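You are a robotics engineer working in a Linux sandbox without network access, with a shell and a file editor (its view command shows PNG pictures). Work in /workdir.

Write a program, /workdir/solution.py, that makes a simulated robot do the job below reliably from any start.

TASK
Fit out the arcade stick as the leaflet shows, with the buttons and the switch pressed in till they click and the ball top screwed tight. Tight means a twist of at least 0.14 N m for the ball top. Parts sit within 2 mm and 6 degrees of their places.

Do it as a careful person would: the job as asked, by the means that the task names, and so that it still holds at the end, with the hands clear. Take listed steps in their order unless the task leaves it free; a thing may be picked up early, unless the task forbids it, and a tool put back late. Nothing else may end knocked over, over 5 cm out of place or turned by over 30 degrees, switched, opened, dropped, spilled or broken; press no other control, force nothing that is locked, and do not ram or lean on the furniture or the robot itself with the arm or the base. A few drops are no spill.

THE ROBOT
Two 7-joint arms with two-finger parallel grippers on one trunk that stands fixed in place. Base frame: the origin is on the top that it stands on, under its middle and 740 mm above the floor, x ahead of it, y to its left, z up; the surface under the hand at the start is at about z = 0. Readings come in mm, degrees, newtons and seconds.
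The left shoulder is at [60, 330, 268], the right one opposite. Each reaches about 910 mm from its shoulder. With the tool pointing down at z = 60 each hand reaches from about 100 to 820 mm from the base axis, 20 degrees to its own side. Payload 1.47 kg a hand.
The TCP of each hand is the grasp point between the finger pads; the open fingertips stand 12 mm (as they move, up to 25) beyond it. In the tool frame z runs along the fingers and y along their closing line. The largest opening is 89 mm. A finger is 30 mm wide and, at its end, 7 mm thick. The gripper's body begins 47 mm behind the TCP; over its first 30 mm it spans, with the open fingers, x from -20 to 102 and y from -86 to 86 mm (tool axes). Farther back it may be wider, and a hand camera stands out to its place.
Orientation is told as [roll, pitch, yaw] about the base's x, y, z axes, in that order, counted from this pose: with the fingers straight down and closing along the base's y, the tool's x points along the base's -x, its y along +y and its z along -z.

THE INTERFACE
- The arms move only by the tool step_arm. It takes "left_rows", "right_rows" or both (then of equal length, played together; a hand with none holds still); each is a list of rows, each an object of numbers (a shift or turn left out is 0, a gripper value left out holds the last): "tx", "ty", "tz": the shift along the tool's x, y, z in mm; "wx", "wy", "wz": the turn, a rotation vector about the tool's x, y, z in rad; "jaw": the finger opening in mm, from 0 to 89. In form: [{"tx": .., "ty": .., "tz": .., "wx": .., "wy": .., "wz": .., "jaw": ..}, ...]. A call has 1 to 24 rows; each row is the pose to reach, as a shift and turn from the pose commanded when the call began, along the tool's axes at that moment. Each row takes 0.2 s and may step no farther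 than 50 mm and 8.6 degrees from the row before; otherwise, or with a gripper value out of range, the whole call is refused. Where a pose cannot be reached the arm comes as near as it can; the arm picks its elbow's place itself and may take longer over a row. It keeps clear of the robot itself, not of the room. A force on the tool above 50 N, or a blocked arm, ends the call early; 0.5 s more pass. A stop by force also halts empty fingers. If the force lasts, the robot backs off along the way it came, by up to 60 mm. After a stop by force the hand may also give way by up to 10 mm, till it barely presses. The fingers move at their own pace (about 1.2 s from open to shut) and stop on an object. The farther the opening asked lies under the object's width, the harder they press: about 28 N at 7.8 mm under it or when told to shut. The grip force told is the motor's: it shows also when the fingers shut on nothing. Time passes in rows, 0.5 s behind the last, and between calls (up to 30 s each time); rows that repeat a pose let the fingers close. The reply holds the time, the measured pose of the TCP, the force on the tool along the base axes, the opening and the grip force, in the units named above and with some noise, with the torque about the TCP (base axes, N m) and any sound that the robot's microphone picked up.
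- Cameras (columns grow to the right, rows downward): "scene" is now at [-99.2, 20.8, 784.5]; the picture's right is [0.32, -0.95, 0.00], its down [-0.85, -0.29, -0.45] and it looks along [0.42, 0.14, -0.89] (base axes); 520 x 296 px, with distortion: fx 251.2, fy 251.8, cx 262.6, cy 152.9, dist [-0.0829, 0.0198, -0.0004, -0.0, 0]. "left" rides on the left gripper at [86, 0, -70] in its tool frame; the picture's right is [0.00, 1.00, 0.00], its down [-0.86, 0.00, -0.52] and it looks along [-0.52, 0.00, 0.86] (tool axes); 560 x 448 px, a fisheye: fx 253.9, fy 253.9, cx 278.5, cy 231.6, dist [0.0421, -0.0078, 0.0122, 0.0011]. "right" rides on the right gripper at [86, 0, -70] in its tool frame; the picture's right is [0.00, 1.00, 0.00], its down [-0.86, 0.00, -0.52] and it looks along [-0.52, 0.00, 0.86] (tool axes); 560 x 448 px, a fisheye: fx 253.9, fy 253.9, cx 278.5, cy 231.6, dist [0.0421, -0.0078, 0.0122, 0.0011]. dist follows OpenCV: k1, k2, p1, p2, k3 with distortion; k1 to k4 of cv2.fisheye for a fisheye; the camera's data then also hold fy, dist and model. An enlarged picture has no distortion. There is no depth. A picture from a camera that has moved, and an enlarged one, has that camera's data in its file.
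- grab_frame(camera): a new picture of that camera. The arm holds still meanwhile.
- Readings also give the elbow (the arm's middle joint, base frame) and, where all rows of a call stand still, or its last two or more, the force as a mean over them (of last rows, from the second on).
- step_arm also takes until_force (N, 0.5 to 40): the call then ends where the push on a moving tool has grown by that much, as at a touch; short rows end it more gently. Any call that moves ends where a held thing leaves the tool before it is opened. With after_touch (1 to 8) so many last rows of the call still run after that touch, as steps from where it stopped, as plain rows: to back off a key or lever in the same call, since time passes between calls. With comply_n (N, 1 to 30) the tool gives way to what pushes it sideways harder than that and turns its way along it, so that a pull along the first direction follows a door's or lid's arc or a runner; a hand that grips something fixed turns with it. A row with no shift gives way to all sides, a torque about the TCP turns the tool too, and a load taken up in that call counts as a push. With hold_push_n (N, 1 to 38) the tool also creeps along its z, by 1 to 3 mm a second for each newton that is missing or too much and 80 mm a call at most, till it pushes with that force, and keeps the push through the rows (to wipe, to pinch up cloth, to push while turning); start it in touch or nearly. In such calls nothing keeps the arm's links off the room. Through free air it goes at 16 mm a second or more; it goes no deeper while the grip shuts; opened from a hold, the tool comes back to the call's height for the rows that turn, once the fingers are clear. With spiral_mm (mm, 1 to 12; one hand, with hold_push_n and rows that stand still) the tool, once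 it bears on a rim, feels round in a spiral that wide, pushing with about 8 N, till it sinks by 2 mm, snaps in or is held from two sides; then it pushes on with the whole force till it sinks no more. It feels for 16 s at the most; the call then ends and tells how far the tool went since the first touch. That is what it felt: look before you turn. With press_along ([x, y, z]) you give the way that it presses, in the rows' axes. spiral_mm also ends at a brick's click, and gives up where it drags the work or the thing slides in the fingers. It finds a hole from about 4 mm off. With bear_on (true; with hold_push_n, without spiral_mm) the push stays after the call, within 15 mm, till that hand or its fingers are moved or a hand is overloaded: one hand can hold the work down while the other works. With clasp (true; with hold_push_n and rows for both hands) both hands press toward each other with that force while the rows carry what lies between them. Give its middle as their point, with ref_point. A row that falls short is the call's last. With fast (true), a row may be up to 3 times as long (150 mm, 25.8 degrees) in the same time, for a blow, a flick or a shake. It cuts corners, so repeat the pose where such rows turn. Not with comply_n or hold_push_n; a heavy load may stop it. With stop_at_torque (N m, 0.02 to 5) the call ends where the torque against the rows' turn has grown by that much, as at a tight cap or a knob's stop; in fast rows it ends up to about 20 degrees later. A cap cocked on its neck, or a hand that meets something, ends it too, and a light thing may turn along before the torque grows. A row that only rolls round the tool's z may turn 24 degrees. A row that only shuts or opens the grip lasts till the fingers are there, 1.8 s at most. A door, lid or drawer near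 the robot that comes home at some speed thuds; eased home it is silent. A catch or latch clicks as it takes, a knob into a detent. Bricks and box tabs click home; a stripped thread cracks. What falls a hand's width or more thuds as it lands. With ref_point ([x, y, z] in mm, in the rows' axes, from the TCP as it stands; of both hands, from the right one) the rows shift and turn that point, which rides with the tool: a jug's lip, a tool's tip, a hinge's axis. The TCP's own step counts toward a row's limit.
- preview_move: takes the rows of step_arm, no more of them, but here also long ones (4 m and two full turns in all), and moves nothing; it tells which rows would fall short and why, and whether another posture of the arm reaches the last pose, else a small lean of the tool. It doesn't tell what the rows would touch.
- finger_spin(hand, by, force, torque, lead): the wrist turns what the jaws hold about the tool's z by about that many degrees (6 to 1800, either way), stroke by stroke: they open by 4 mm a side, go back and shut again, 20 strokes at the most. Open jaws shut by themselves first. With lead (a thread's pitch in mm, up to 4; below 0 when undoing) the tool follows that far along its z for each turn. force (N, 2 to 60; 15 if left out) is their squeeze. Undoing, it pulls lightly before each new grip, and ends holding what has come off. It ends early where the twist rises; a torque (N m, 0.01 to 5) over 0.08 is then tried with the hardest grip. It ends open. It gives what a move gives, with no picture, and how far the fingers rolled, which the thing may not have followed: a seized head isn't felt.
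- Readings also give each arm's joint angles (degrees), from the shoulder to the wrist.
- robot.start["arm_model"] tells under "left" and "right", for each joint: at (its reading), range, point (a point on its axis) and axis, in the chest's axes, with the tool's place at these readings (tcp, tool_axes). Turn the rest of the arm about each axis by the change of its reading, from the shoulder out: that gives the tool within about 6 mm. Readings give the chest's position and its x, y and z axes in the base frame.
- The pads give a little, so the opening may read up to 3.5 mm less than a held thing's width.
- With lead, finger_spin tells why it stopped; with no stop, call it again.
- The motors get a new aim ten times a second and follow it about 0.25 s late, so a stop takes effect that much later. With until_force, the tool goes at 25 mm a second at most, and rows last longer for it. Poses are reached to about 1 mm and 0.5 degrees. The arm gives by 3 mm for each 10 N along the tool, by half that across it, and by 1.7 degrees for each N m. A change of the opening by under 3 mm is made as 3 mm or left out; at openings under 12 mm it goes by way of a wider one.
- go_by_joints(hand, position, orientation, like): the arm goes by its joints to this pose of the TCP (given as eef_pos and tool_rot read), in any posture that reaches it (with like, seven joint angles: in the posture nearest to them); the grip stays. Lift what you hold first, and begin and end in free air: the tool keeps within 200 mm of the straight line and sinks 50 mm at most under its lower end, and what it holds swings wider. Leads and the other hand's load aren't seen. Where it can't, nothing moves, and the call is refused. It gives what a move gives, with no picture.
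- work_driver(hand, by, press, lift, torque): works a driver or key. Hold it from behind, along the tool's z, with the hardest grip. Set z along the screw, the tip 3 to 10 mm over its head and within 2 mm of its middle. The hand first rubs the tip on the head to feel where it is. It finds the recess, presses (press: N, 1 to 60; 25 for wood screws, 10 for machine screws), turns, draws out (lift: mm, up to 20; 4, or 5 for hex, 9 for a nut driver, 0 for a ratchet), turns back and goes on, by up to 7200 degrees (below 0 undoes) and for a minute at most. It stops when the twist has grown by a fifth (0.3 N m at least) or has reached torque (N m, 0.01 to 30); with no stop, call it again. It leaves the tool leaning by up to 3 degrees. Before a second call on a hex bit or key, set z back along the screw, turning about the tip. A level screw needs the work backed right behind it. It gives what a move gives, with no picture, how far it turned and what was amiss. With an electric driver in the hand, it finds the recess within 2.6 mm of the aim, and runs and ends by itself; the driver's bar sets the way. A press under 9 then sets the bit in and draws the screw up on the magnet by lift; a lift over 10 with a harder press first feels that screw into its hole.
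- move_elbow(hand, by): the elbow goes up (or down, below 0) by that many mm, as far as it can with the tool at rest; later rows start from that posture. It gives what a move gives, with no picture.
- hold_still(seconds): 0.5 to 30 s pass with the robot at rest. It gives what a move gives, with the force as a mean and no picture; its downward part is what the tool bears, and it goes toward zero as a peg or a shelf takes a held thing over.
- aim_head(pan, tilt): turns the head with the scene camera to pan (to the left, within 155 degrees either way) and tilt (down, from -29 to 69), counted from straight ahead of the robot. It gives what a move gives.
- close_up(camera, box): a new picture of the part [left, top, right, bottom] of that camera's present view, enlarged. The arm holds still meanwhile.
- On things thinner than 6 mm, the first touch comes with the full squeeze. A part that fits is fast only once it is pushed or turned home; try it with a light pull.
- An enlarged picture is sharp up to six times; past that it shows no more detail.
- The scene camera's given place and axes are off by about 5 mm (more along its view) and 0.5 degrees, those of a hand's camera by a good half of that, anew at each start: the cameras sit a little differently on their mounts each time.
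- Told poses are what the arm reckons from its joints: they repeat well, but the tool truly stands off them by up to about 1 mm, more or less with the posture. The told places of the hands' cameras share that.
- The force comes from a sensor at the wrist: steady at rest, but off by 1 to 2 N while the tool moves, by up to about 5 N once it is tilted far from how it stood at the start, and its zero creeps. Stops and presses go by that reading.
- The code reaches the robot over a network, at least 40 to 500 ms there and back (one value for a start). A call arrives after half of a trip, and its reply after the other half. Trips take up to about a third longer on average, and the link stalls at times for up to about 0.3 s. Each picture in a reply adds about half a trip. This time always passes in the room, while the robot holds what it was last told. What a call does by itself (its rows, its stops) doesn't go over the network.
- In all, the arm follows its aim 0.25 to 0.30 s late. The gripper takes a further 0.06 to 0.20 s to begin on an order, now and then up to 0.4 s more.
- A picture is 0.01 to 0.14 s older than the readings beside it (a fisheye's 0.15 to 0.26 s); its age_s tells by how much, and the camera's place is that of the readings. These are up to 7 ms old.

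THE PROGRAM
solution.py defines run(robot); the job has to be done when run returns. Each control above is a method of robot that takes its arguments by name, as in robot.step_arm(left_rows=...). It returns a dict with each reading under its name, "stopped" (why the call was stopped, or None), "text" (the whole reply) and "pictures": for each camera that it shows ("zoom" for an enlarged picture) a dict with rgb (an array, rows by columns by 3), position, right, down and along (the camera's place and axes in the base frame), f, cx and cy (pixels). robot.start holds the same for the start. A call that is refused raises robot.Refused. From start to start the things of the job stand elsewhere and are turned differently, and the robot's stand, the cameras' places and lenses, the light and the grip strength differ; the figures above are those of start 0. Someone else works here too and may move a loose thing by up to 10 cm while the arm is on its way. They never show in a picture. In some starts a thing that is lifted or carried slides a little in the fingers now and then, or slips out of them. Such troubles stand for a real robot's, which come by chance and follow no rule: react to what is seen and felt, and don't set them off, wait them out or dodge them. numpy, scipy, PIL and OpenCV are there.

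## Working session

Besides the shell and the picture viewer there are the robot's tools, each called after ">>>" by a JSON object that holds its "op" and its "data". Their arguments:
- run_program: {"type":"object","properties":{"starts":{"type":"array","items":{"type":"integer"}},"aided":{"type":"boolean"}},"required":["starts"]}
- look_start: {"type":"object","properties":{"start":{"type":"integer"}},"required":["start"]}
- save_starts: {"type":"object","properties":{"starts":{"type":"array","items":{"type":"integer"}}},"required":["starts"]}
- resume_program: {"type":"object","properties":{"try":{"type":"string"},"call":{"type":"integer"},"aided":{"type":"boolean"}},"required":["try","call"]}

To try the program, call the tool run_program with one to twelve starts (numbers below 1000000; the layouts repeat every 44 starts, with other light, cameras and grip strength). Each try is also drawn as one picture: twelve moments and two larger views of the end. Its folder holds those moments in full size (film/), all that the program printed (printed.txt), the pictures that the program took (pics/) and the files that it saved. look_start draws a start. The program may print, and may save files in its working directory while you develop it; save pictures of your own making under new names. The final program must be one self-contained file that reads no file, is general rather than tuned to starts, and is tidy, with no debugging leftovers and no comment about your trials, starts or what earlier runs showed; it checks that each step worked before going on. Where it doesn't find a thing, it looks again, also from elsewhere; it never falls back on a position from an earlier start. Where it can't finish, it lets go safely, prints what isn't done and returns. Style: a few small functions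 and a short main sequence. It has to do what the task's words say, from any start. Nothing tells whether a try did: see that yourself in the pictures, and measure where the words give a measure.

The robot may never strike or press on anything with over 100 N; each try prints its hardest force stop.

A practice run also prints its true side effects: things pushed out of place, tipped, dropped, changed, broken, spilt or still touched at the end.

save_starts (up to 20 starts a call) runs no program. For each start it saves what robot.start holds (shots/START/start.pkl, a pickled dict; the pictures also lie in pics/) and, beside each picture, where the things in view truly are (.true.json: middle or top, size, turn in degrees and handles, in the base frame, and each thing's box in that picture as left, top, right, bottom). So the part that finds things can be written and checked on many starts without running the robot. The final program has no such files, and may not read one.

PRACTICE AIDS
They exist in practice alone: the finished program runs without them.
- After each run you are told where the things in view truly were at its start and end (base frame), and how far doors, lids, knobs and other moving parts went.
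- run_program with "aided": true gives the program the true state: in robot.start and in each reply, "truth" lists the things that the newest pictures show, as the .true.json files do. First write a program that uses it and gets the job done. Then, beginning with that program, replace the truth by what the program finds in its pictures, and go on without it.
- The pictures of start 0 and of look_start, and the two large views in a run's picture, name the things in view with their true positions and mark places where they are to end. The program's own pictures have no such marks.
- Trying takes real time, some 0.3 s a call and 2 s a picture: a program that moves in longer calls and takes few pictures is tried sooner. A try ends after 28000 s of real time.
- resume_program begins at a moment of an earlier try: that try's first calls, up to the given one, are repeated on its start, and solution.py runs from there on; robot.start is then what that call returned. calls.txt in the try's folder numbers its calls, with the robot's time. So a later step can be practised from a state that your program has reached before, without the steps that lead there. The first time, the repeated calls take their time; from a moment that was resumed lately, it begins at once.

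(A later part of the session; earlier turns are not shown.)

>>> {"op": "run_program", "data": {"starts": [37,1013,1021,1027,1033,1037,1042,1045,1049,2025,2031,2040], "aided": true}}

```text
start 37: the program ran to its end; ended at 272 s after 165 calls; force stops 0; side effects: none; picture: runs/043_start37/film.png
truly, at the start (base frame, mm): shaft sleeve middle [258.0, 273.0, 20.0], turned -99.0 degrees; dust washer middle [323.0, 220.0, 13.0], turned 90.0 degrees; large arcade button middle [69.0, -181.0, 14.0], turned 9.0 degrees; large arcade button middle [366.0, 359.0, 14.0], turned 134.0 degrees; large arcade button middle [481.0, -41.0, 14.0], turned -114.0 degrees; large arcade button middle [536.0, 285.0, 14.0], turned -91.0 degrees; large arcade button middle [497.0, -338.0, 14.0], turned -129.0 degrees; large arcade button middle [166.0, -86.0, 14.0], turned 55.0 degrees; large arcade button middle [173.0, -21.0, 14.0], turned 149.0 degrees; large arcade button middle [175.0, -185.0, 14.0], turned 143.0 degrees; small arcade button middle [321.0, -312.0, 14.0], turned 163.0 degrees; small arcade button middle [166.0, 159.0, 14.0], turned -141.0 degrees; small arcade button middle [308.0, -178.0, 18.0], turned -84.0 degrees; rocker switch middle [205.0, 46.0, 8.0], turned 8.0 degrees; ball top middle [517.0, 372.0, 17.0], turned 129.0 degrees; kitting tray middle [352.0, -225.0, 4.0], turned -90.0 degrees
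truly, at the end (base frame, mm): shaft sleeve middle [258.0, 273.0, 20.0], turned -99.0 degrees; dust washer middle [323.0, 220.0, 13.0], turned 90.0 degrees; large arcade button middle [69.0, -181.0, 14.0], turned 9.0 degrees; large arcade button middle [366.0, 359.0, 14.0], turned 134.0 degrees; large arcade button middle [481.0, -41.0, 14.0], turned -114.0 degrees; large arcade button middle [536.0, 285.0, 14.0], turned -91.0 degrees; large arcade button middle [497.0, -338.0, 14.0], turned -129.0 degrees; large arcade button middle [166.0, -86.0, 14.0], turned 55.0 degrees; large arcade button middle [173.0, -21.0, 14.0], turned 149.0 degrees; large arcade button middle [175.0, -185.0, 14.0], turned 143.0 degrees; small arcade button middle [321.0, -312.0, 14.0], turned 163.0 degrees; small arcade button middle [166.0, 159.0, 14.0], turned -141.0 degrees; small arcade button middle [308.0, -178.0, 18.0], turned -84.0 degrees; rocker switch middle [205.0, 46.0, 8.0], turned 8.0 degrees; ball top middle [517.0, 372.0, 17.0], turned 129.0 degrees
the red large button ['0.85', '0.99'] [-0.6 -0.2 -0.1] tilt 0 t0
the red large button ['0.82', '0.96'] [ 0.5 -0.2  0.1] tilt 0 t0
ok 0.90 0.99 0.95 0.93 0.97 0.98 0.92 0.94 0.97 0.98 0.93 0.93 0.97
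The stick is fitted out.

start 1013: the program ran to its end; ended at 377 s after 240 calls; force stops 0; side effects: none; picture: runs/043_start1013/film.png
truly, at the start (base frame, mm): shaft sleeve middle [347.0, 313.0, 6.0], turned 0.0 degrees; dust washer middle [284.0, 200.0, 13.0], turned 91.0 degrees; large arcade button middle [413.0, -381.0, 14.0], turned -104.0 degrees; large arcade button middle [123.0, -27.0, 14.0], turned 138.0 degrees; large arcade button middle [298.0, -426.0, 14.0], turned 45.0 degrees; large arcade button middle [140.0, 104.0, 14.0], turned 118.0 degrees; large arcade button middle [473.0, -318.0, 14.0], turned 0.0 degrees; large arcade button middle [406.0, -252.0, 18.0], turned 20.0 degrees; large arcade button middle [398.0, 257.0, 18.0], turned -65.0 degrees; large arcade button middle [439.0, -57.0, 14.0], turned 172.0 degrees; small arcade button middle [144.0, -157.0, 14.0], turned 87.0 degrees; small arcade button middle [423.0, 25.0, 14.0], turned -50.0 degrees; small arcade button middle [23.0, -171.0, 14.0], turned -43.0 degrees; rocker switch middle [296.0, -261.0, 12.0], turned -43.0 degrees; ball top middle [55.0, 217.0, 17.0], turned -180.0 degrees; leaflet middle [580.0, -48.0, 133.0], turned -89.0 degrees
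truly, at the end (base frame, mm): shaft sleeve middle [347.0, 313.0, 6.0], turned 0.0 degrees; dust washer middle [284.0, 200.0, 13.0], turned 91.0 degrees; large arcade button middle [413.0, -381.0, 14.0], turned -104.0 degrees; large arcade button middle [123.0, -27.0, 14.0], turned 138.0 degrees; large arcade button middle [298.0, -426.0, 14.0], turned 45.0 degrees; large arcade button middle [140.0, 104.0, 14.0], turned 118.0 degrees; large arcade button middle [473.0, -318.0, 14.0], turned 0.0 degrees; large arcade button middle [406.0, -252.0, 18.0], turned 20.0 degrees; large arcade button middle [398.0, 257.0, 18.0], turned -65.0 degrees; large arcade button middle [439.0, -57.0, 14.0], turned 172.0 degrees; small arcade button middle [144.0, -157.0, 14.0], turned 87.0 degrees; small arcade button middle [423.0, 25.0, 14.0], turned -50.0 degrees; small arcade button middle [23.0, -171.0, 14.0], turned -43.0 degrees; rocker switch middle [296.0, -261.0, 12.0], turned -43.0 degrees; ball top middle [55.0, 217.0, 17.0], turned -180.0 degrees
the purple switch ['0.69', '0.83'] [-3.  -0.7 -0.5] tilt 84 t84
the red large button ['0.85', '0.96'] [ 0.5  0.3 -0.2] tilt 0 t1
the red large button ['0.83', '0.94'] [-0.1  0.5  0.3] tilt 0 t0
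ok 0.95 0.92 0.98 0.98 0.96 0.95 0.98 0.93 0.91 0.93 0.97 0.98
The stick is fitted out.

start 1021: the program ran to its end; ended at 271 s after 146 calls; force stops 0; side effects: none; picture: runs/043_start1021/film.png
truly, at the start (base frame, mm): shaft sleeve middle [645.0, 251.0, 16.0], turned 178.0 degrees; dust washer middle [344.0, 224.0, 13.0], turned 88.0 degrees; large arcade button middle [513.0, -293.0, 14.0], turned -114.0 degrees; large arcade button middle [293.0, 369.0, 14.0], turned 109.0 degrees; large arcade button middle [206.0, 51.0, 14.0], turned 42.0 degrees; large arcade button middle [196.0, 187.0, 14.0], turned 7.0 degrees; large arcade button middle [439.0, -337.0, 14.0], turned 8.0 degrees; large arcade button middle [237.0, -305.0, 14.0], turned -82.0 degrees; large arcade button middle [370.0, 301.0, 18.0], turned -66.0 degrees; large arcade button middle [477.0, -94.0, 14.0], turned -65.0 degrees; small arcade button middle [471.0, -2.0, 14.0], turned 104.0 degrees; small arcade button middle [220.0, 277.0, 14.0], turned 12.0 degrees; small arcade button middle [433.0, -201.0, 18.0], turned 144.0 degrees; rocker switch middle [149.0, 11.0, 8.0], turned 82.0 degrees; ball top middle [475.0, 110.0, 17.0], turned -149.0 degrees; leaflet middle [622.0, -7.0, 133.0], turned -89.0 degrees
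truly, at the end (base frame, mm): dust washer middle [344.0, 224.0, 13.0], turned 88.0 degrees; large arcade button middle [513.0, -293.0, 14.0], turned -114.0 degrees; large arcade button middle [293.0, 369.0, 14.0], turned 109.0 degrees; large arcade button middle [206.0, 51.0, 14.0], turned 42.0 degrees; large arcade button middle [196.0, 187.0, 14.0], turned 7.0 degrees; large arcade button middle [439.0, -337.0, 14.0], turned 8.0 degrees; large arcade button middle [237.0, -305.0, 14.0], turned -82.0 degrees; large arcade button middle [370.0, 301.0, 18.0], turned -66.0 degrees; large arcade button middle [477.0, -94.0, 14.0], turned -65.0 degrees; small arcade button middle [471.0, -2.0, 14.0], turned 104.0 degrees; small arcade button middle [220.0, 277.0, 14.0], turned 12.0 degrees; small arcade button middle [433.0, -201.0, 18.0], turned 144.0 degrees; rocker switch middle [149.0, 11.0, 8.0], turned 82.0 degrees; ball top middle [475.0, 110.0, 17.0], turned -149.0 degrees
the red large button ['0.78', '0.96'] [-1.3 -1.6 -0.8] tilt 0 t0
the red large button ['0.79', '0.96'] [-0.  -0.6  0.2] tilt 0 t0
ok 0.90 0.88 0.95 0.96 0.97 0.92 0.95 0.96 0.95 0.91 0.99 0.99 1.00
The stick is fitted out.

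start 1027: the program ran to its end; ended at 269 s after 150 calls; force stops 0; side effects: none; picture: runs/043_start1027/film.png
truly, at the start (base frame, mm): shaft sleeve middle [213.0, 197.0, 6.0], turned -64.0 degrees; dust washer middle [315.0, 241.0, 13.0], turned 91.0 degrees; large arcade button middle [196.0, -42.0, 14.0], turned -93.0 degrees; large arcade button middle [284.0, 300.0, 18.0], turned 172.0 degrees; large arcade button middle [146.0, -118.0, 14.0], turned 39.0 degrees; large arcade button middle [301.0, 376.0, 14.0], turned 4.0 degrees; large arcade button middle [255.0, -345.0, 14.0], turned -69.0 degrees; large arcade button middle [477.0, -8.0, 14.0], turned -120.0 degrees; large arcade button middle [205.0, 283.0, 14.0], turned 99.0 degrees; large arcade button middle [421.0, -365.0, 14.0], turned -42.0 degrees; small arcade button middle [303.0, -251.0, 18.0], turned 41.0 degrees; small arcade button middle [432.0, 267.0, 18.0], turned -140.0 degrees; small arcade button middle [502.0, -259.0, 14.0], turned -12.0 degrees; rocker switch middle [291.0, -206.0, 12.0], turned -76.0 degrees; ball top middle [519.0, 300.0, 17.0], turned 154.0 degrees; leaflet middle [619.0, 20.0, 133.0], turned -90.0 degrees
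truly, at the end (base frame, mm): shaft sleeve middle [213.0, 197.0, 6.0], turned -64.0 degrees; dust washer middle [315.0, 241.0, 13.0], turned 91.0 degrees; large arcade button middle [196.0, -42.0, 14.0], turned -93.0 degrees; large arcade button middle [284.0, 300.0, 18.0], turned 172.0 degrees; large arcade button middle [146.0, -118.0, 14.0], turned 39.0 degrees; large arcade button middle [301.0, 376.0, 14.0], turned 4.0 degrees; large arcade button middle [255.0, -345.0, 14.0], turned -69.0 degrees; large arcade button middle [477.0, -8.0, 14.0], turned -120.0 degrees; large arcade button middle [205.0, 283.0, 14.0], turned 99.0 degrees; large arcade button middle [421.0, -365.0, 14.0], turned -42.0 degrees; small arcade button middle [303.0, -251.0, 18.0], turned 41.0 degrees; small arcade button middle [432.0, 267.0, 18.0], turned -140.0 degrees; small arcade button middle [502.0, -259.0, 14.0], turned -12.0 degrees; rocker switch middle [291.0, -206.0, 12.0], turned -76.0 degrees; ball top middle [519.0, 300.0, 17.0], turned 154.0 degrees
the red large button ['0.83', '0.96'] [-0.3  0.3  0.6] tilt 0 t0
the red large button ['0.82', '0.96'] [ 0.9 -1.  -1. ] tilt 0 t0
ok 0.82 0.97 0.93 0.97 0.95 0.97 0.93 0.97 0.92 0.97 0.96 0.99 0.97
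The stick is fitted out.

start 1033: the program ran to its end; ended at 303 s after 157 calls; force stops 0; side effects: none; picture: runs/043_start1033/film.png
truly, at the start (base frame, mm): shaft sleeve middle [543.0, 290.0, 16.0], turned 30.0 degrees; dust washer middle [324.0, 234.0, 13.0], turned 90.0 degrees; large arcade button middle [156.0, -19.0, 14.0], turned -159.0 degrees; large arcade button middle [116.0, 205.0, 14.0], turned 87.0 degrees; large arcade button middle [564.0, -345.0, 14.0], turned -165.0 degrees; large arcade button middle [87.0, 120.0, 14.0], turned -92.0 degrees; large arcade button middle [382.0, -245.0, 18.0], turned 3.0 degrees; large arcade button middle [315.0, -363.0, 14.0], turned 71.0 degrees; large arcade button middle [175.0, 375.0, 14.0], turned 90.0 degrees; large arcade button middle [551.0, -283.0, 14.0], turned 106.0 degrees; small arcade button middle [262.0, -261.0, 18.0], turned 161.0 degrees; small arcade button middle [313.0, 285.0, 18.0], turned 65.0 degrees; small arcade button middle [172.0, -83.0, 14.0], turned 159.0 degrees; rocker switch middle [385.0, -364.0, 8.0], turned 116.0 degrees; ball top middle [489.0, 288.0, 17.0], turned 126.0 degrees; arcade stick case middle [340.0, 20.0, 46.0], turned -90.0 degrees
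truly, at the end (base frame, mm): shaft sleeve middle [543.0, 290.0, 16.0], turned 30.0 degrees; dust washer middle [324.0, 234.0, 13.0], turned 90.0 degrees; large arcade button middle [156.0, -19.0, 14.0], turned -159.0 degrees; large arcade button middle [116.0, 205.0, 14.0], turned 87.0 degrees; large arcade button middle [564.0, -345.0, 14.0], turned -165.0 degrees; large arcade button middle [87.0, 120.0, 14.0], turned -92.0 degrees; large arcade button middle [382.0, -245.0, 18.0], turned 3.0 degrees; large arcade button middle [315.0, -363.0, 14.0], turned 71.0 degrees; large arcade button middle [175.0, 375.0, 14.0], turned 90.0 degrees; large arcade button middle [551.0, -283.0, 14.0], turned 106.0 degrees; small arcade button middle [262.0, -261.0, 18.0], turned 161.0 degrees; small arcade button middle [313.0, 285.0, 18.0], turned 65.0 degrees; small arcade button middle [172.0, -83.0, 14.0], turned 159.0 degrees; rocker switch middle [385.0, -364.0, 8.0], turned 116.0 degrees; ball top middle [489.0, 288.0, 17.0], turned 126.0 degrees
the red large button ['0.80', '0.98'] [ 1.  -0.  -0.3] tilt 0 t0
the red large button ['0.84', '0.98'] [ 0.4 -0.2  0.1] tilt 0 t0
ok 0.85 0.96 0.97 0.95 0.97 0.99 0.96 0.98 0.94 0.97 0.96 0.98 1.00
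The stick is fitted out.

start 1037: the program ran to its end; ended at 275 s after 149 calls; force stops 0; side effects: none; picture: runs/043_start1037/film.png
truly, at the start (base frame, mm): shaft sleeve middle [146.0, 159.0, 16.0], turned -140.0 degrees; dust washer middle [330.0, 127.0, 13.0], turned 92.0 degrees; large arcade button middle [138.0, -242.0, 14.0], turned -130.0 degrees; large arcade button middle [194.0, -60.0, 14.0], turned -56.0 degrees; large arcade button middle [473.0, -108.0, 14.0], turned 66.0 degrees; large arcade button middle [525.0, 305.0, 14.0], turned -129.0 degrees; large arcade button middle [176.0, -305.0, 14.0], turned 171.0 degrees; large arcade button middle [203.0, -421.0, 14.0], turned 82.0 degrees; large arcade button middle [161.0, 15.0, 14.0], turned 176.0 degrees; large arcade button middle [320.0, -461.0, 14.0], turned 148.0 degrees; small arcade button middle [445.0, -457.0, 14.0], turned 118.0 degrees; small arcade button middle [84.0, 198.0, 14.0], turned -38.0 degrees; small arcade button middle [280.0, -320.0, 18.0], turned -117.0 degrees; rocker switch middle [590.0, -333.0, 8.0], turned 150.0 degrees; ball top middle [524.0, 205.0, 17.0], turned 88.0 degrees; arcade stick case middle [340.0, -80.0, 46.0], turned -90.0 degrees
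truly, at the end (base frame, mm): shaft sleeve middle [146.0, 159.0, 16.0], turned -140.0 degrees; dust washer middle [330.0, 127.0, 13.0], turned 92.0 degrees; large arcade button middle [138.0, -242.0, 14.0], turned -130.0 degrees; large arcade button middle [194.0, -60.0, 14.0], turned -56.0 degrees; large arcade button middle [473.0, -108.0, 14.0], turned 66.0 degrees; large arcade button middle [525.0, 305.0, 14.0], turned -129.0 degrees; large arcade button middle [176.0, -305.0, 14.0], turned 171.0 degrees; large arcade button middle [203.0, -421.0, 14.0], turned 82.0 degrees; large arcade button middle [161.0, 15.0, 14.0], turned 176.0 degrees; large arcade button middle [320.0, -461.0, 14.0], turned 148.0 degrees; small arcade button middle [445.0, -457.0, 14.0], turned 118.0 degrees; small arcade button middle [84.0, 198.0, 14.0], turned -38.0 degrees; small arcade button middle [280.0, -320.0, 18.0], turned -117.0 degrees; rocker switch middle [590.0, -333.0, 8.0], turned 150.0 degrees; ball top middle [524.0, 205.0, 17.0], turned 88.0 degrees
ok 0.82 0.94 0.97 0.94 0.98 0.90 0.98 0.97 0.92 0.93 0.96 0.98 0.96 0.92 0.99
The stick is fitted out.

start 1042: the program ran to its end; ended at 263 s after 140 calls; force stops 0; side effects: none; picture: runs/043_start1042/film.png
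truly, at the start (base frame, mm): shaft sleeve middle [222.0, 252.0, 16.0], turned -43.0 degrees; dust washer middle [324.0, 234.0, 13.0], turned 90.0 degrees; large arcade button middle [483.0, 4.0, 14.0], turned -61.0 degrees; large arcade button middle [569.0, 366.0, 14.0], turned 152.0 degrees; large arcade button middle [394.0, -238.0, 18.0], turned -163.0 degrees; large arcade button middle [371.0, 359.0, 14.0], turned 141.0 degrees; large arcade button middle [454.0, -185.0, 18.0], turned 149.0 degrees; large arcade button middle [315.0, -250.0, 18.0], turned -163.0 degrees; large arcade button middle [133.0, 229.0, 14.0], turned 173.0 degrees; large arcade button middle [193.0, -204.0, 14.0], turned 125.0 degrees; small arcade button middle [576.0, -231.0, 14.0], turned 156.0 degrees; small arcade button middle [473.0, 60.0, 14.0], turned -40.0 degrees; small arcade button middle [118.0, -237.0, 14.0], turned 158.0 degrees; rocker switch middle [134.0, -78.0, 8.0], turned 97.0 degrees; ball top middle [437.0, 368.0, 17.0], turned 91.0 degrees; kitting tray middle [362.0, -218.0, 4.0], turned -90.0 degrees
truly, at the end (base frame, mm): shaft sleeve middle [222.0, 252.0, 16.0], turned -43.0 degrees; dust washer middle [324.0, 234.0, 13.0], turned 90.0 degrees; large arcade button middle [483.0, 4.0, 14.0], turned -61.0 degrees; large arcade button middle [569.0, 366.0, 14.0], turned 152.0 degrees; large arcade button middle [394.0, -238.0, 18.0], turned -163.0 degrees; large arcade button middle [371.0, 359.0, 14.0], turned 141.0 degrees; large arcade button middle [454.0, -185.0, 18.0], turned 149.0 degrees; large arcade button middle [315.0, -250.0, 18.0], turned -163.0 degrees; large arcade button middle [133.0, 229.0, 14.0], turned 173.0 degrees; large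 arcade button middle [193.0, -204.0, 14.0], turned 125.0 degrees; small arcade button middle [576.0, -231.0, 14.0], turned 156.0 degrees; small arcade button middle [473.0, 60.0, 14.0], turned -40.0 degrees; small arcade button middle [118.0, -237.0, 14.0], turned 158.0 degrees; rocker switch middle [134.0, -78.0, 8.0], turned 97.0 degrees; ball top middle [437.0, 368.0, 17.0], turned 91.0 degrees
the red large button ['0.83', '0.98'] [-0.7  0.2 -0.2] tilt 0 t0
ok 0.87 0.97 0.88 0.97 0.95 0.96 1.00 0.93 0.97 0.91 0.98 0.99 0.96 0.97
The stick is fitted out.

start 1045: the program ran to its end; ended at 297 s after 164 calls; force stops 0; side effects: none; picture: runs/043_start1045/film.png
truly, at the start (base frame, mm): shaft sleeve middle [78.0, 52.0, 16.0], turned 175.0 degrees; dust washer middle [324.0, 134.0, 13.0], turned 90.0 degrees; large arcade button middle [148.0, -152.0, 14.0], turned -27.0 degrees; large arcade button middle [517.0, 257.0, 14.0], turned 38.0 degrees; large arcade button middle [441.0, -322.0, 18.0], turned 84.0 degrees; large arcade button middle [91.0, 230.0, 14.0], turned -99.0 degrees; large arcade button middle [185.0, -241.0, 14.0], turned -60.0 degrees; large arcade button middle [538.0, -285.0, 14.0], turned 24.0 degrees; large arcade button middle [433.0, 120.0, 18.0], turned 11.0 degrees; large arcade button middle [608.0, -268.0, 14.0], turned -138.0 degrees; small arcade button middle [187.0, -76.0, 14.0], turned 143.0 degrees; small arcade button middle [411.0, 254.0, 14.0], turned -80.0 degrees; small arcade button middle [314.0, -356.0, 18.0], turned 150.0 degrees; rocker switch middle [468.0, -457.0, 8.0], turned 38.0 degrees; ball top middle [380.0, 134.0, 25.0], turned 90.0 degrees; arcade stick case middle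 [340.0, -80.0, 46.0], turned -90.0 degrees
truly, at the end (base frame, mm): dust washer middle [324.0, 134.0, 13.0], turned 90.0 degrees; large arcade button middle [148.0, -152.0, 14.0], turned -27.0 degrees; large arcade button middle [517.0, 257.0, 14.0], turned 38.0 degrees; large arcade button middle [441.0, -322.0, 18.0], turned 84.0 degrees; large arcade button middle [91.0, 230.0, 14.0], turned -99.0 degrees; large arcade button middle [185.0, -241.0, 14.0], turned -60.0 degrees; large arcade button middle [538.0, -285.0, 14.0], turned 24.0 degrees; large arcade button middle [433.0, 120.0, 18.0], turned 11.0 degrees; large arcade button middle [608.0, -268.0, 14.0], turned -138.0 degrees; small arcade button middle [187.0, -76.0, 14.0], turned 143.0 degrees; small arcade button middle [411.0, 254.0, 14.0], turned -80.0 degrees; small arcade button middle [314.0, -356.0, 18.0], turned 150.0 degrees; rocker switch middle [468.0, -457.0, 8.0], turned 38.0 degrees; ball top middle [380.0, 134.0, 25.0], turned 90.0 degrees
the white small button ['0.00', '0.96'] [-0.2  0.3  1.1] tilt 0 t0
the red large button ['0.82', '0.97'] [-0.5  0.7 -0.3] tilt 0 t0
ok 0.90 0.91 0.89 0.96 0.98 0.97 0.96 0.82 0.96 0.90 1.00 0.92 1.00
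The stick is fitted out.

start 1049: the program ran to its end; ended at 255 s after 150 calls; force stops 0; side effects: none; picture: runs/043_start1049/film.png
truly, at the start (base frame, mm): shaft sleeve middle [258.0, 273.0, 20.0], turned -99.0 degrees; dust washer middle [323.0, 220.0, 13.0], turned 90.0 degrees; large arcade button middle [69.0, -181.0, 14.0], turned 9.0 degrees; large arcade button middle [366.0, 358.0, 14.0], turned 133.0 degrees; large arcade button middle [481.0, -41.0, 14.0], turned -114.0 degrees; large arcade button middle [536.0, 285.0, 14.0], turned -91.0 degrees; large arcade button middle [497.0, -338.0, 14.0], turned -129.0 degrees; large arcade button middle [166.0, -87.0, 14.0], turned 55.0 degrees; large arcade button middle [173.0, -21.0, 14.0], turned 149.0 degrees; large arcade button middle [175.0, -185.0, 14.0], turned 143.0 degrees; small arcade button middle [320.0, -312.0, 14.0], turned 163.0 degrees; small arcade button middle [166.0, 159.0, 14.0], turned -141.0 degrees; small arcade button middle [308.0, -178.0, 18.0], turned -84.0 degrees; rocker switch middle [205.0, 46.0, 8.0], turned 8.0 degrees; ball top middle [517.0, 372.0, 17.0], turned 129.0 degrees; kitting tray middle [351.0, 251.0, 9.0], turned -90.0 degrees
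truly, at the end (base frame, mm): shaft sleeve middle [258.0, 273.0, 20.0], turned -99.0 degrees; dust washer middle [323.0, 220.0, 13.0], turned 90.0 degrees; large arcade button middle [69.0, -181.0, 14.0], turned 9.0 degrees; large arcade button middle [366.0, 358.0, 14.0], turned 133.0 degrees; large arcade button middle [481.0, -41.0, 14.0], turned -114.0 degrees; large arcade button middle [536.0, 285.0, 14.0], turned -91.0 degrees; large arcade button middle [497.0, -338.0, 14.0], turned -129.0 degrees; large arcade button middle [166.0, -87.0, 14.0], turned 55.0 degrees; large arcade button middle [173.0, -21.0, 14.0], turned 149.0 degrees; large arcade button middle [175.0, -185.0, 14.0], turned 143.0 degrees; small arcade button middle [320.0, -312.0, 14.0], turned 163.0 degrees; small arcade button middle [166.0, 159.0, 14.0], turned -141.0 degrees; small arcade button middle [308.0, -178.0, 18.0], turned -84.0 degrees; rocker switch middle [205.0, 46.0, 8.0], turned 8.0 degrees; ball top middle [517.0, 372.0, 17.0], turned 129.0 degrees
the purple switch ['0.71', '0.90'] [-2.3 -0.4 -2.6] tilt 84 t83
ok 0.99 0.93 0.94 0.96 0.97 0.96 0.91 0.96 0.95 0.97 0.95 0.92 0.90 1.00
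The stick is fitted out.

start 2025: the program ran to its end; ended at 272 s after 147 calls; force stops 0; side effects: none; picture: runs/043_start2025/film.png
truly, at the start (base frame, mm): shaft sleeve middle [347.0, 313.0, 6.0], turned 0.0 degrees; dust washer middle [284.0, 200.0, 13.0], turned 91.0 degrees; large arcade button middle [413.0, -381.0, 14.0], turned -104.0 degrees; large arcade button middle [123.0, -27.0, 14.0], turned 138.0 degrees; large arcade button middle [298.0, -426.0, 14.0], turned 45.0 degrees; large arcade button middle [140.0, 104.0, 14.0], turned 118.0 degrees; large arcade button middle [473.0, -318.0, 14.0], turned 0.0 degrees; large arcade button middle [406.0, -252.0, 18.0], turned 20.0 degrees; large arcade button middle [398.0, 257.0, 18.0], turned -65.0 degrees; large arcade button middle [439.0, -57.0, 14.0], turned 172.0 degrees; small arcade button middle [144.0, -157.0, 14.0], turned 87.0 degrees; small arcade button middle [423.0, 25.0, 14.0], turned -50.0 degrees; small arcade button middle [23.0, -171.0, 14.0], turned -43.0 degrees; rocker switch middle [296.0, -261.0, 12.0], turned -43.0 degrees; ball top middle [55.0, 217.0, 17.0], turned -180.0 degrees; arcade stick case middle [290.0, -30.0, 46.0], turned -90.0 degrees
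truly, at the end (base frame, mm): shaft sleeve middle [347.0, 313.0, 6.0], turned 0.0 degrees; dust washer middle [284.0, 200.0, 13.0], turned 91.0 degrees; large arcade button middle [413.0, -381.0, 14.0], turned -104.0 degrees; large arcade button middle [123.0, -27.0, 14.0], turned 138.0 degrees; large arcade button middle [298.0, -426.0, 14.0], turned 45.0 degrees; large arcade button middle [140.0, 104.0, 14.0], turned 118.0 degrees; large arcade button middle [473.0, -318.0, 14.0], turned 0.0 degrees; large arcade button middle [406.0, -252.0, 18.0], turned 20.0 degrees; large arcade button middle [398.0, 257.0, 18.0], turned -65.0 degrees; large arcade button middle [439.0, -57.0, 14.0], turned 172.0 degrees; small arcade button middle [144.0, -157.0, 14.0], turned 87.0 degrees; small arcade button middle [423.0, 25.0, 14.0], turned -50.0 degrees; small arcade button middle [23.0, -171.0, 14.0], turned -43.0 degrees; rocker switch middle [296.0, -261.0, 12.0], turned -43.0 degrees; ball top middle [55.0, 217.0, 17.0], turned -180.0 degrees
the purple switch ['0.71', '0.91'] [ 0.8 -2.7 -2.4] tilt 84 t82
ok 0.96 0.91 0.97 0.98 0.97 0.97 0.95 0.95 0.90 0.90 0.91 0.97 0.94 0.99
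The stick is fitted out.

start 2031: the program ran to its end; ended at 249 s after 140 calls; force stops 0; side effects: none; picture: runs/043_start2031/film.png
truly, at the start (base frame, mm): shaft sleeve middle [618.0, 275.0, 16.0], turned 157.0 degrees; dust washer middle [324.0, 234.0, 13.0], turned 90.0 degrees; large arcade button middle [175.0, -326.0, 14.0], turned -76.0 degrees; large arcade button middle [382.0, 370.0, 14.0], turned -162.0 degrees; large arcade button middle [479.0, -226.0, 18.0], turned 160.0 degrees; large arcade button middle [448.0, 254.0, 18.0], turned -175.0 degrees; large arcade button middle [576.0, -298.0, 14.0], turned 128.0 degrees; large arcade button middle [326.0, -369.0, 14.0], turned 45.0 degrees; large arcade button middle [479.0, 36.0, 14.0], turned 24.0 degrees; large arcade button middle [139.0, -40.0, 14.0], turned -161.0 degrees; small arcade button middle [245.0, -321.0, 14.0], turned -125.0 degrees; small arcade button middle [135.0, 217.0, 14.0], turned -127.0 degrees; small arcade button middle [290.0, -187.0, 18.0], turned 148.0 degrees; rocker switch middle [380.0, -325.0, 8.0], turned -22.0 degrees; ball top middle [557.0, 354.0, 17.0], turned 74.0 degrees; kitting tray middle [382.0, -212.0, 4.0], turned -88.0 degrees
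truly, at the end (base frame, mm): shaft sleeve middle [618.0, 275.0, 16.0], turned 157.0 degrees; dust washer middle [324.0, 234.0, 13.0], turned 90.0 degrees; large arcade button middle [175.0, -326.0, 14.0], turned -76.0 degrees; large arcade button middle [382.0, 370.0, 14.0], turned -162.0 degrees; large arcade button middle [479.0, -226.0, 18.0], turned 160.0 degrees; large arcade button middle [448.0, 254.0, 18.0], turned -175.0 degrees; large arcade button middle [576.0, -298.0, 14.0], turned 128.0 degrees; large arcade button middle [326.0, -369.0, 14.0], turned 45.0 degrees; large arcade button middle [479.0, 36.0, 14.0], turned 24.0 degrees; large arcade button middle [139.0, -40.0, 14.0], turned -161.0 degrees; small arcade button middle [245.0, -321.0, 14.0], turned -125.0 degrees; small arcade button middle [135.0, 217.0, 14.0], turned -127.0 degrees; small arcade button middle [290.0, -187.0, 18.0], turned 148.0 degrees; rocker switch middle [380.0, -325.0, 8.0], turned -22.0 degrees; ball top middle [557.0, 354.0, 17.0], turned 74.0 degrees
ok 0.85 0.98 0.98 0.99 0.95 0.96 0.98 0.96 0.98 0.93 0.99 0.96 0.99 0.96 0.99
The stick is fitted out.

start 2040: the program ran to its end; ended at 270 s after 158 calls; force stops 0; side effects: none; picture: runs/043_start2040/film.png
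truly, at the start (base frame, mm): shaft sleeve middle [244.0, 166.0, 10.0], turned -88.0 degrees; dust washer middle [303.0, 180.0, 13.0], turned 89.0 degrees; large arcade button middle [203.0, -298.0, 18.0], turned 13.0 degrees; large arcade button middle [130.0, -33.0, 14.0], turned 10.0 degrees; large arcade button middle [324.0, -406.0, 14.0], turned -151.0 degrees; large arcade button middle [114.0, 167.0, 14.0], turned -44.0 degrees; large arcade button middle [327.0, -226.0, 18.0], turned 88.0 degrees; large arcade button middle [91.0, -174.0, 14.0], turned 180.0 degrees; large arcade button middle [95.0, 52.0, 14.0], turned -142.0 degrees; large arcade button middle [517.0, -356.0, 14.0], turned -134.0 degrees; small arcade button middle [424.0, -72.0, 14.0], turned -28.0 degrees; small arcade button middle [298.0, 325.0, 14.0], turned 140.0 degrees; small arcade button middle [392.0, -282.0, 18.0], turned 16.0 degrees; rocker switch middle [233.0, -366.0, 8.0], turned -45.0 degrees; ball top middle [224.0, 344.0, 17.0], turned 174.0 degrees; leaflet middle [574.0, -81.0, 133.0], turned -88.0 degrees
truly, at the end (base frame, mm): shaft sleeve middle [244.0, 166.0, 10.0], turned -88.0 degrees; dust washer middle [303.0, 180.0, 13.0], turned 89.0 degrees; large arcade button middle [203.0, -298.0, 18.0], turned 13.0 degrees; large arcade button middle [130.0, -33.0, 14.0], turned 10.0 degrees; large arcade button middle [324.0, -406.0, 14.0], turned -151.0 degrees; large arcade button middle [114.0, 167.0, 14.0], turned -44.0 degrees; large arcade button middle [327.0, -226.0, 18.0], turned 88.0 degrees; large arcade button middle [91.0, -174.0, 14.0], turned 180.0 degrees; large arcade button middle [95.0, 52.0, 14.0], turned -142.0 degrees; large arcade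 button middle [517.0, -356.0, 14.0], turned -134.0 degrees; small arcade button middle [424.0, -72.0, 14.0], turned -28.0 degrees; small arcade button middle [298.0, 325.0, 14.0], turned 140.0 degrees; small arcade button middle [392.0, -282.0, 18.0], turned 16.0 degrees; rocker switch middle [233.0, -366.0, 8.0], turned -45.0 degrees; ball top middle [224.0, 344.0, 17.0], turned 174.0 degrees
ok 0.93 0.96 0.92 0.94 0.96 0.96 0.97 0.96 0.96 0.95 0.93 0.99 0.99 0.82 0.99
The stick is fitted out.
```

```bash
cd /workdir; grep -vE "^    " runs/043_start1013/log.txt | cut -c1-150 | head -80; for r in runs/043_*; do echo $r $(grep -c survey $r/log.txt) $(grep -c '~ swing' $r/log.txt); done
```

```text
survey 71 [290.9 -29.5   0. ] t0.0
   merit the purple switch 0.69
   merit the purple switch 0.83
  inspect 82 [ 294. -262.    2.] right [ 300.5 -253.8   10.3] t83.6
   merit the white small button 0.95
  inspect 85 [  20. -170.    2.] right [  22.5 -170.     2.3] t0.3
   merit the orange small button 0.92
  inspect 88 [424.  26.   2.] right [423.   24.7   0.9] t0.9
   merit the white small button 0.98
  inspect 91 [ 140. -158.    2.] right [ 143.4 -155.8    2.2] t0.4
   merit the blue large button 0.98
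  inspect 95 [ 410. -382.    2.] right [ 411.8 -380.     0.8] t0.3
   merit the red large button 0.85
   merit the red ball 0.98
  inspect 103 [ 52. 220.   2.] None
   merit the red large button 0.96
   merit the red ball 0.61
  inspect 106 [118. -26.   2.] left [123.6 -26.6   0.3] t0.6
   merit the yellow large button 0.96
  inspect 113 [ 296. -424.    2.] right [ 297.6 -424.     1.2] t0.6
   merit the green large button 0.95
  inspect 120 [136. 106.   2.] left [140.2 104.2   0.6] t0.3
   merit the yellow large button 0.98
  inspect 127 [ 470. -320.    2.] right [ 472.2 -318.3    0.9] t0.5
   merit the green large button 0.93
  inspect 130 [ 402. -258.    2.] right [ 404.8 -250.2    4.9] t0.5
   merit the blue large button 0.91
  inspect 137 [396. 260.   2.] left [398.  258.1   4.5] t0.7
  ~ swing 138 left it found no way [  29.  -38.   -0.  162.   -0.   55. -121.] -> [ 61. -86.   0. 149.   0. 117. 121.] [ 87.  280.6 320. ]
  ~ swing 140 left it found no way [ 57. -35.   3. 133.   2.  82. 119.] -> [ 61. -86.   0. 149.   0. 117. 121.] [ 87.  280.6 320. ]
  ~ swing 142 left it found no way [  29.  -34.    0.  148.    0.   67. -121.] -> [ 61. -86.   0. 149.   0. 117. 121.] [ 87.  280.6 320. ]
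  ~ swing 145 left it found no way [ 58. -35.   3. 133.   2.  82. 120.] -> [ 61. -86.   0. 149.   0. 117. 121.] [ 87.  280.6 320. ]
  ~ swing 147 left it found no way [ 57. -34.   3. 126.   2.  88. 119.] -> [ 61. -86.   0. 149.   0. 117. 121.] [ 87.  280.6 320. ]
  ~ swing 149 left it found no way [  29.  -34.    0.  126.    0.   88. -121.] -> [ 61. -86.   0. 149.   0. 117. 121.] [ 87.  280.6 320. ]
  ~ swing 152 left it found no way [ 57. -34.   3. 126.   1.  88. 119.] -> [ 61. -86.   0. 149.   0. 117. 121.] [ 87.  280.6 320. ]
  ~ swing 154 left it found no way [ 19. -23.   0. 111.   0.  92.  -0.] -> [ 61. -86.   0. 149.   0. 117. 121.] [ 87.  280.6 320. ]
  ~ swing 155 left it found no way [ 19. -23.   0. 111.   0.  92.  -0.] -> [ 55. -79.   0. 149.   0. 110.  85.] [112.6 255.  320. ]
  ~ swing 157 left it found no way [ 52. -35.   2. 133.   1.  82.  84.] -> [ 55. -79.   0. 149.   0. 110.  85.] [112.6 255.  320. ]
  ~ swing 159 left it found no way [ 19. -23.   0. 111.   0.  92.  -0.] -> [ 55. -79.   0. 149.   0. 110.  85.] [112.6 255.  320. ]
  ~ swing 162 left it found no way [ 52. -35.   2. 133.   1.  82.  84.] -> [ 55. -79.   0. 149.   0. 110.  85.] [112.6 255.  320. ]
  ~ swing 164 left it found no way [ 51. -34.   2. 126.   1.  88.  83.] -> [ 55. -79.   0. 149.   0. 110.  85.] [112.6 255.  320. ]
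  ~ swing 166 left it found no way [ 19. -23.   0. 111.   0.  92.  -0.] -> [ 55. -79.   0. 149.   0. 110.  85.] [112.6 255.  320. ]
  ~ swing 169 left it found no way [ 52. -34.   2. 126.   1.  88.  84.] -> [ 55. -79.   0. 149.   0. 110.  85.] [112.6 255.  320. ]
  ~ swing 171 left it found no way [ 19. -23.   0. 111.   0.  92.  -1.] -> [ 55. -79.   0. 149.   0. 110.  85.] [112.6 255.  320. ]
  ~ swing 172 left it found no way [ 19. -23.   0. 111.   0.  92.  -1.] -> [ 61. -81.   0. 165.   0.  96.  61.] [122. 220. 230.]
  ~ swing 174 left it found no way [ 58. -34.   2. 147.   1.  67.  60.] -> [ 61. -81.   0. 165.   0.  96.  61.] [122. 220. 230.]
  ~ swing 176 left it found no way [ 19. -23.   0. 111.   0.  92.  -1.] -> [ 61. -81.   0. 165.   0.  96.  61.] [122. 220. 230.]
  ~ swing 179 left it found no way [ 58. -34.   2. 147.   1.  67.  59.] -> [ 61. -81.   0. 165.   0.  96.  61.] [122. 220. 230.]
  ~ swing 181 left it found no way [ 56. -34.   3. 126.   2.  88.  59.] -> [ 61. -81.   0. 165.   0.  96.  61.] [122. 220. 230.]
  ~ swing 183 left it found no way [ 19. -23.   0. 111.   0.  92.  -1.] -> [ 61. -81.   0. 165.   0.  96.  61.] [122. 220. 230.]
  ~ swing 186 left it found no way [ 58. -34.   2. 126.   1.  88.  59.] -> [ 61. -81.   0. 165.   0.  96.  61.] [122. 220. 230.]
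  ~ swing 188 left it found no way [ 20. -23.   0. 111.   0.  92.  -0.] -> [ 61. -81.   0. 165.   0.  96.  61.] [122. 220. 230.]
   merit the red large button 0.83
   merit the red ball 0.99
  inspect 191 [ 52. 220.   2.] None
   merit the red large button 0.94
   merit the red ball 0.60
  inspect 194 [438. -58.   2.] left [438.9 -56.4   0.8] t0.4
   merit the black sleeve 0.93
   merit the black washer 0.11
  inspect 197 [350. 310.   2.] left [347.4 329.    6.7] t88.3
   merit the black washer 0.97
   merit the black sleeve 0.28
  inspect 200 [286. 202.   2.] left [284.1 201.5  11.6] t0.4
  ~ swing 201 left it found no way [ 29. -22.   1. 151.   0.  51.  -1.] -> [ 61. -86.   0. 149.   0. 117. 121.] [ 87.  280.6 320. ]
  ~ swing 203 left it found no way [ 58. -36.   3. 133.   2.  82. 119.] -> [ 61. -86.   0. 149.   0. 117. 121.] [ 87.  280.6 320. ]
  ~ swing 205 left it found no way [ 31. -27.  -1. 143.  -0.  65.  -0.] -> [ 61. -86.   0. 149.   0. 117. 121.] [ 87.  280.6 320. ]
  ~ swing 208 left it found no way [ 58. -35.   3. 133.   2.  82. 120.] -> [ 61. -86.   0. 149.   0. 117. 121.] [ 87.  280.6 320. ]
  ~ swing 210 left it found no way [ 57. -34.   3. 126.   2.  88. 119.] -> [ 61. -86.   0. 149.   0. 117. 121.] [ 87.  280.6 320. ]
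  ~ swing 212 left it found no way [ 30. -28.  -0. 122.  -0.  87.   0.] -> [ 61. -86.   0. 149.   0. 117. 121.] [ 87.  280.6 320. ]
  ~ swing 215 left it found no way [ 57. -34.   3. 126.   2.  88. 119.] -> [ 61. -86.   0. 149.   0. 117. 121.] [ 87.  280.6 320. ]
  ~ swing 217 left it found no way [ 20. -23.   0. 111.   0.  92.  -0.] -> [ 61. -86.   0. 149.   0. 117. 121.] [ 87.  280.6 320. ]
  ~ swing 218 left it found no way [ 20. -23.   0. 111.   0.  92.  -0.] -> [ 55. -79.   0. 149.   0. 110.  85.] [112.6 255.  320. ]
  ~ swing 220 left it found no way [ 52. -35.   2. 133.   1.  82.  84.] -> [ 55. -79.   0. 149.   0. 110.  85.] [112.6 255.  320. ]
  ~ swing 222 left it found no way [ 19. -23.   0. 111.   1.  92.  -0.] -> [ 55. -79.   0. 149.   0. 110.  85.] [112.6 255.  320. ]
  ~ swing 225 left it found no way [ 52. -35.   2. 133.   1.  82.  84.] -> [ 55. -79.   0. 149.   0. 110.  85.] [112.6 255.  320. ]
  ~ swing 227 left it found no way [ 51. -34.   2. 126.   1.  88.  83.] -> [ 55. -79.   0. 149.   0. 110.  85.] [112.6 255.  320. ]
  ~ swing 229 left it found no way [ 19. -23.   0. 111.   0.  92.   0.] -> [ 55. -79.   0. 149.   0. 110.  85.] [112.6 255.  320. ]
  ~ swing 232 left it found no way [ 52. -34.   2. 126.   1.  88.  84.] -> [ 55. -79.   0. 149.   0. 110.  85.] [112.6 255.  320. ]
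  ~ swing 234 left it found no way [ 19. -23.   0. 111.   0.  92.  -0.] -> [ 55. -79.   0. 149.   0. 110.  85.] [112.6 255.  320. ]
runs/043_start1013 1 40
runs/043_start1021 1 0
runs/043_start1027 1 0
runs/043_start1033 1 0
runs/043_start1037 1 0
runs/043_start1042 1 0
runs/043_start1045 1 0
runs/043_start1049 1 0
runs/043_start2025 1 0
runs/043_start2031 1 0
runs/043_start2040 1 0
runs/043_start37 1 0
```

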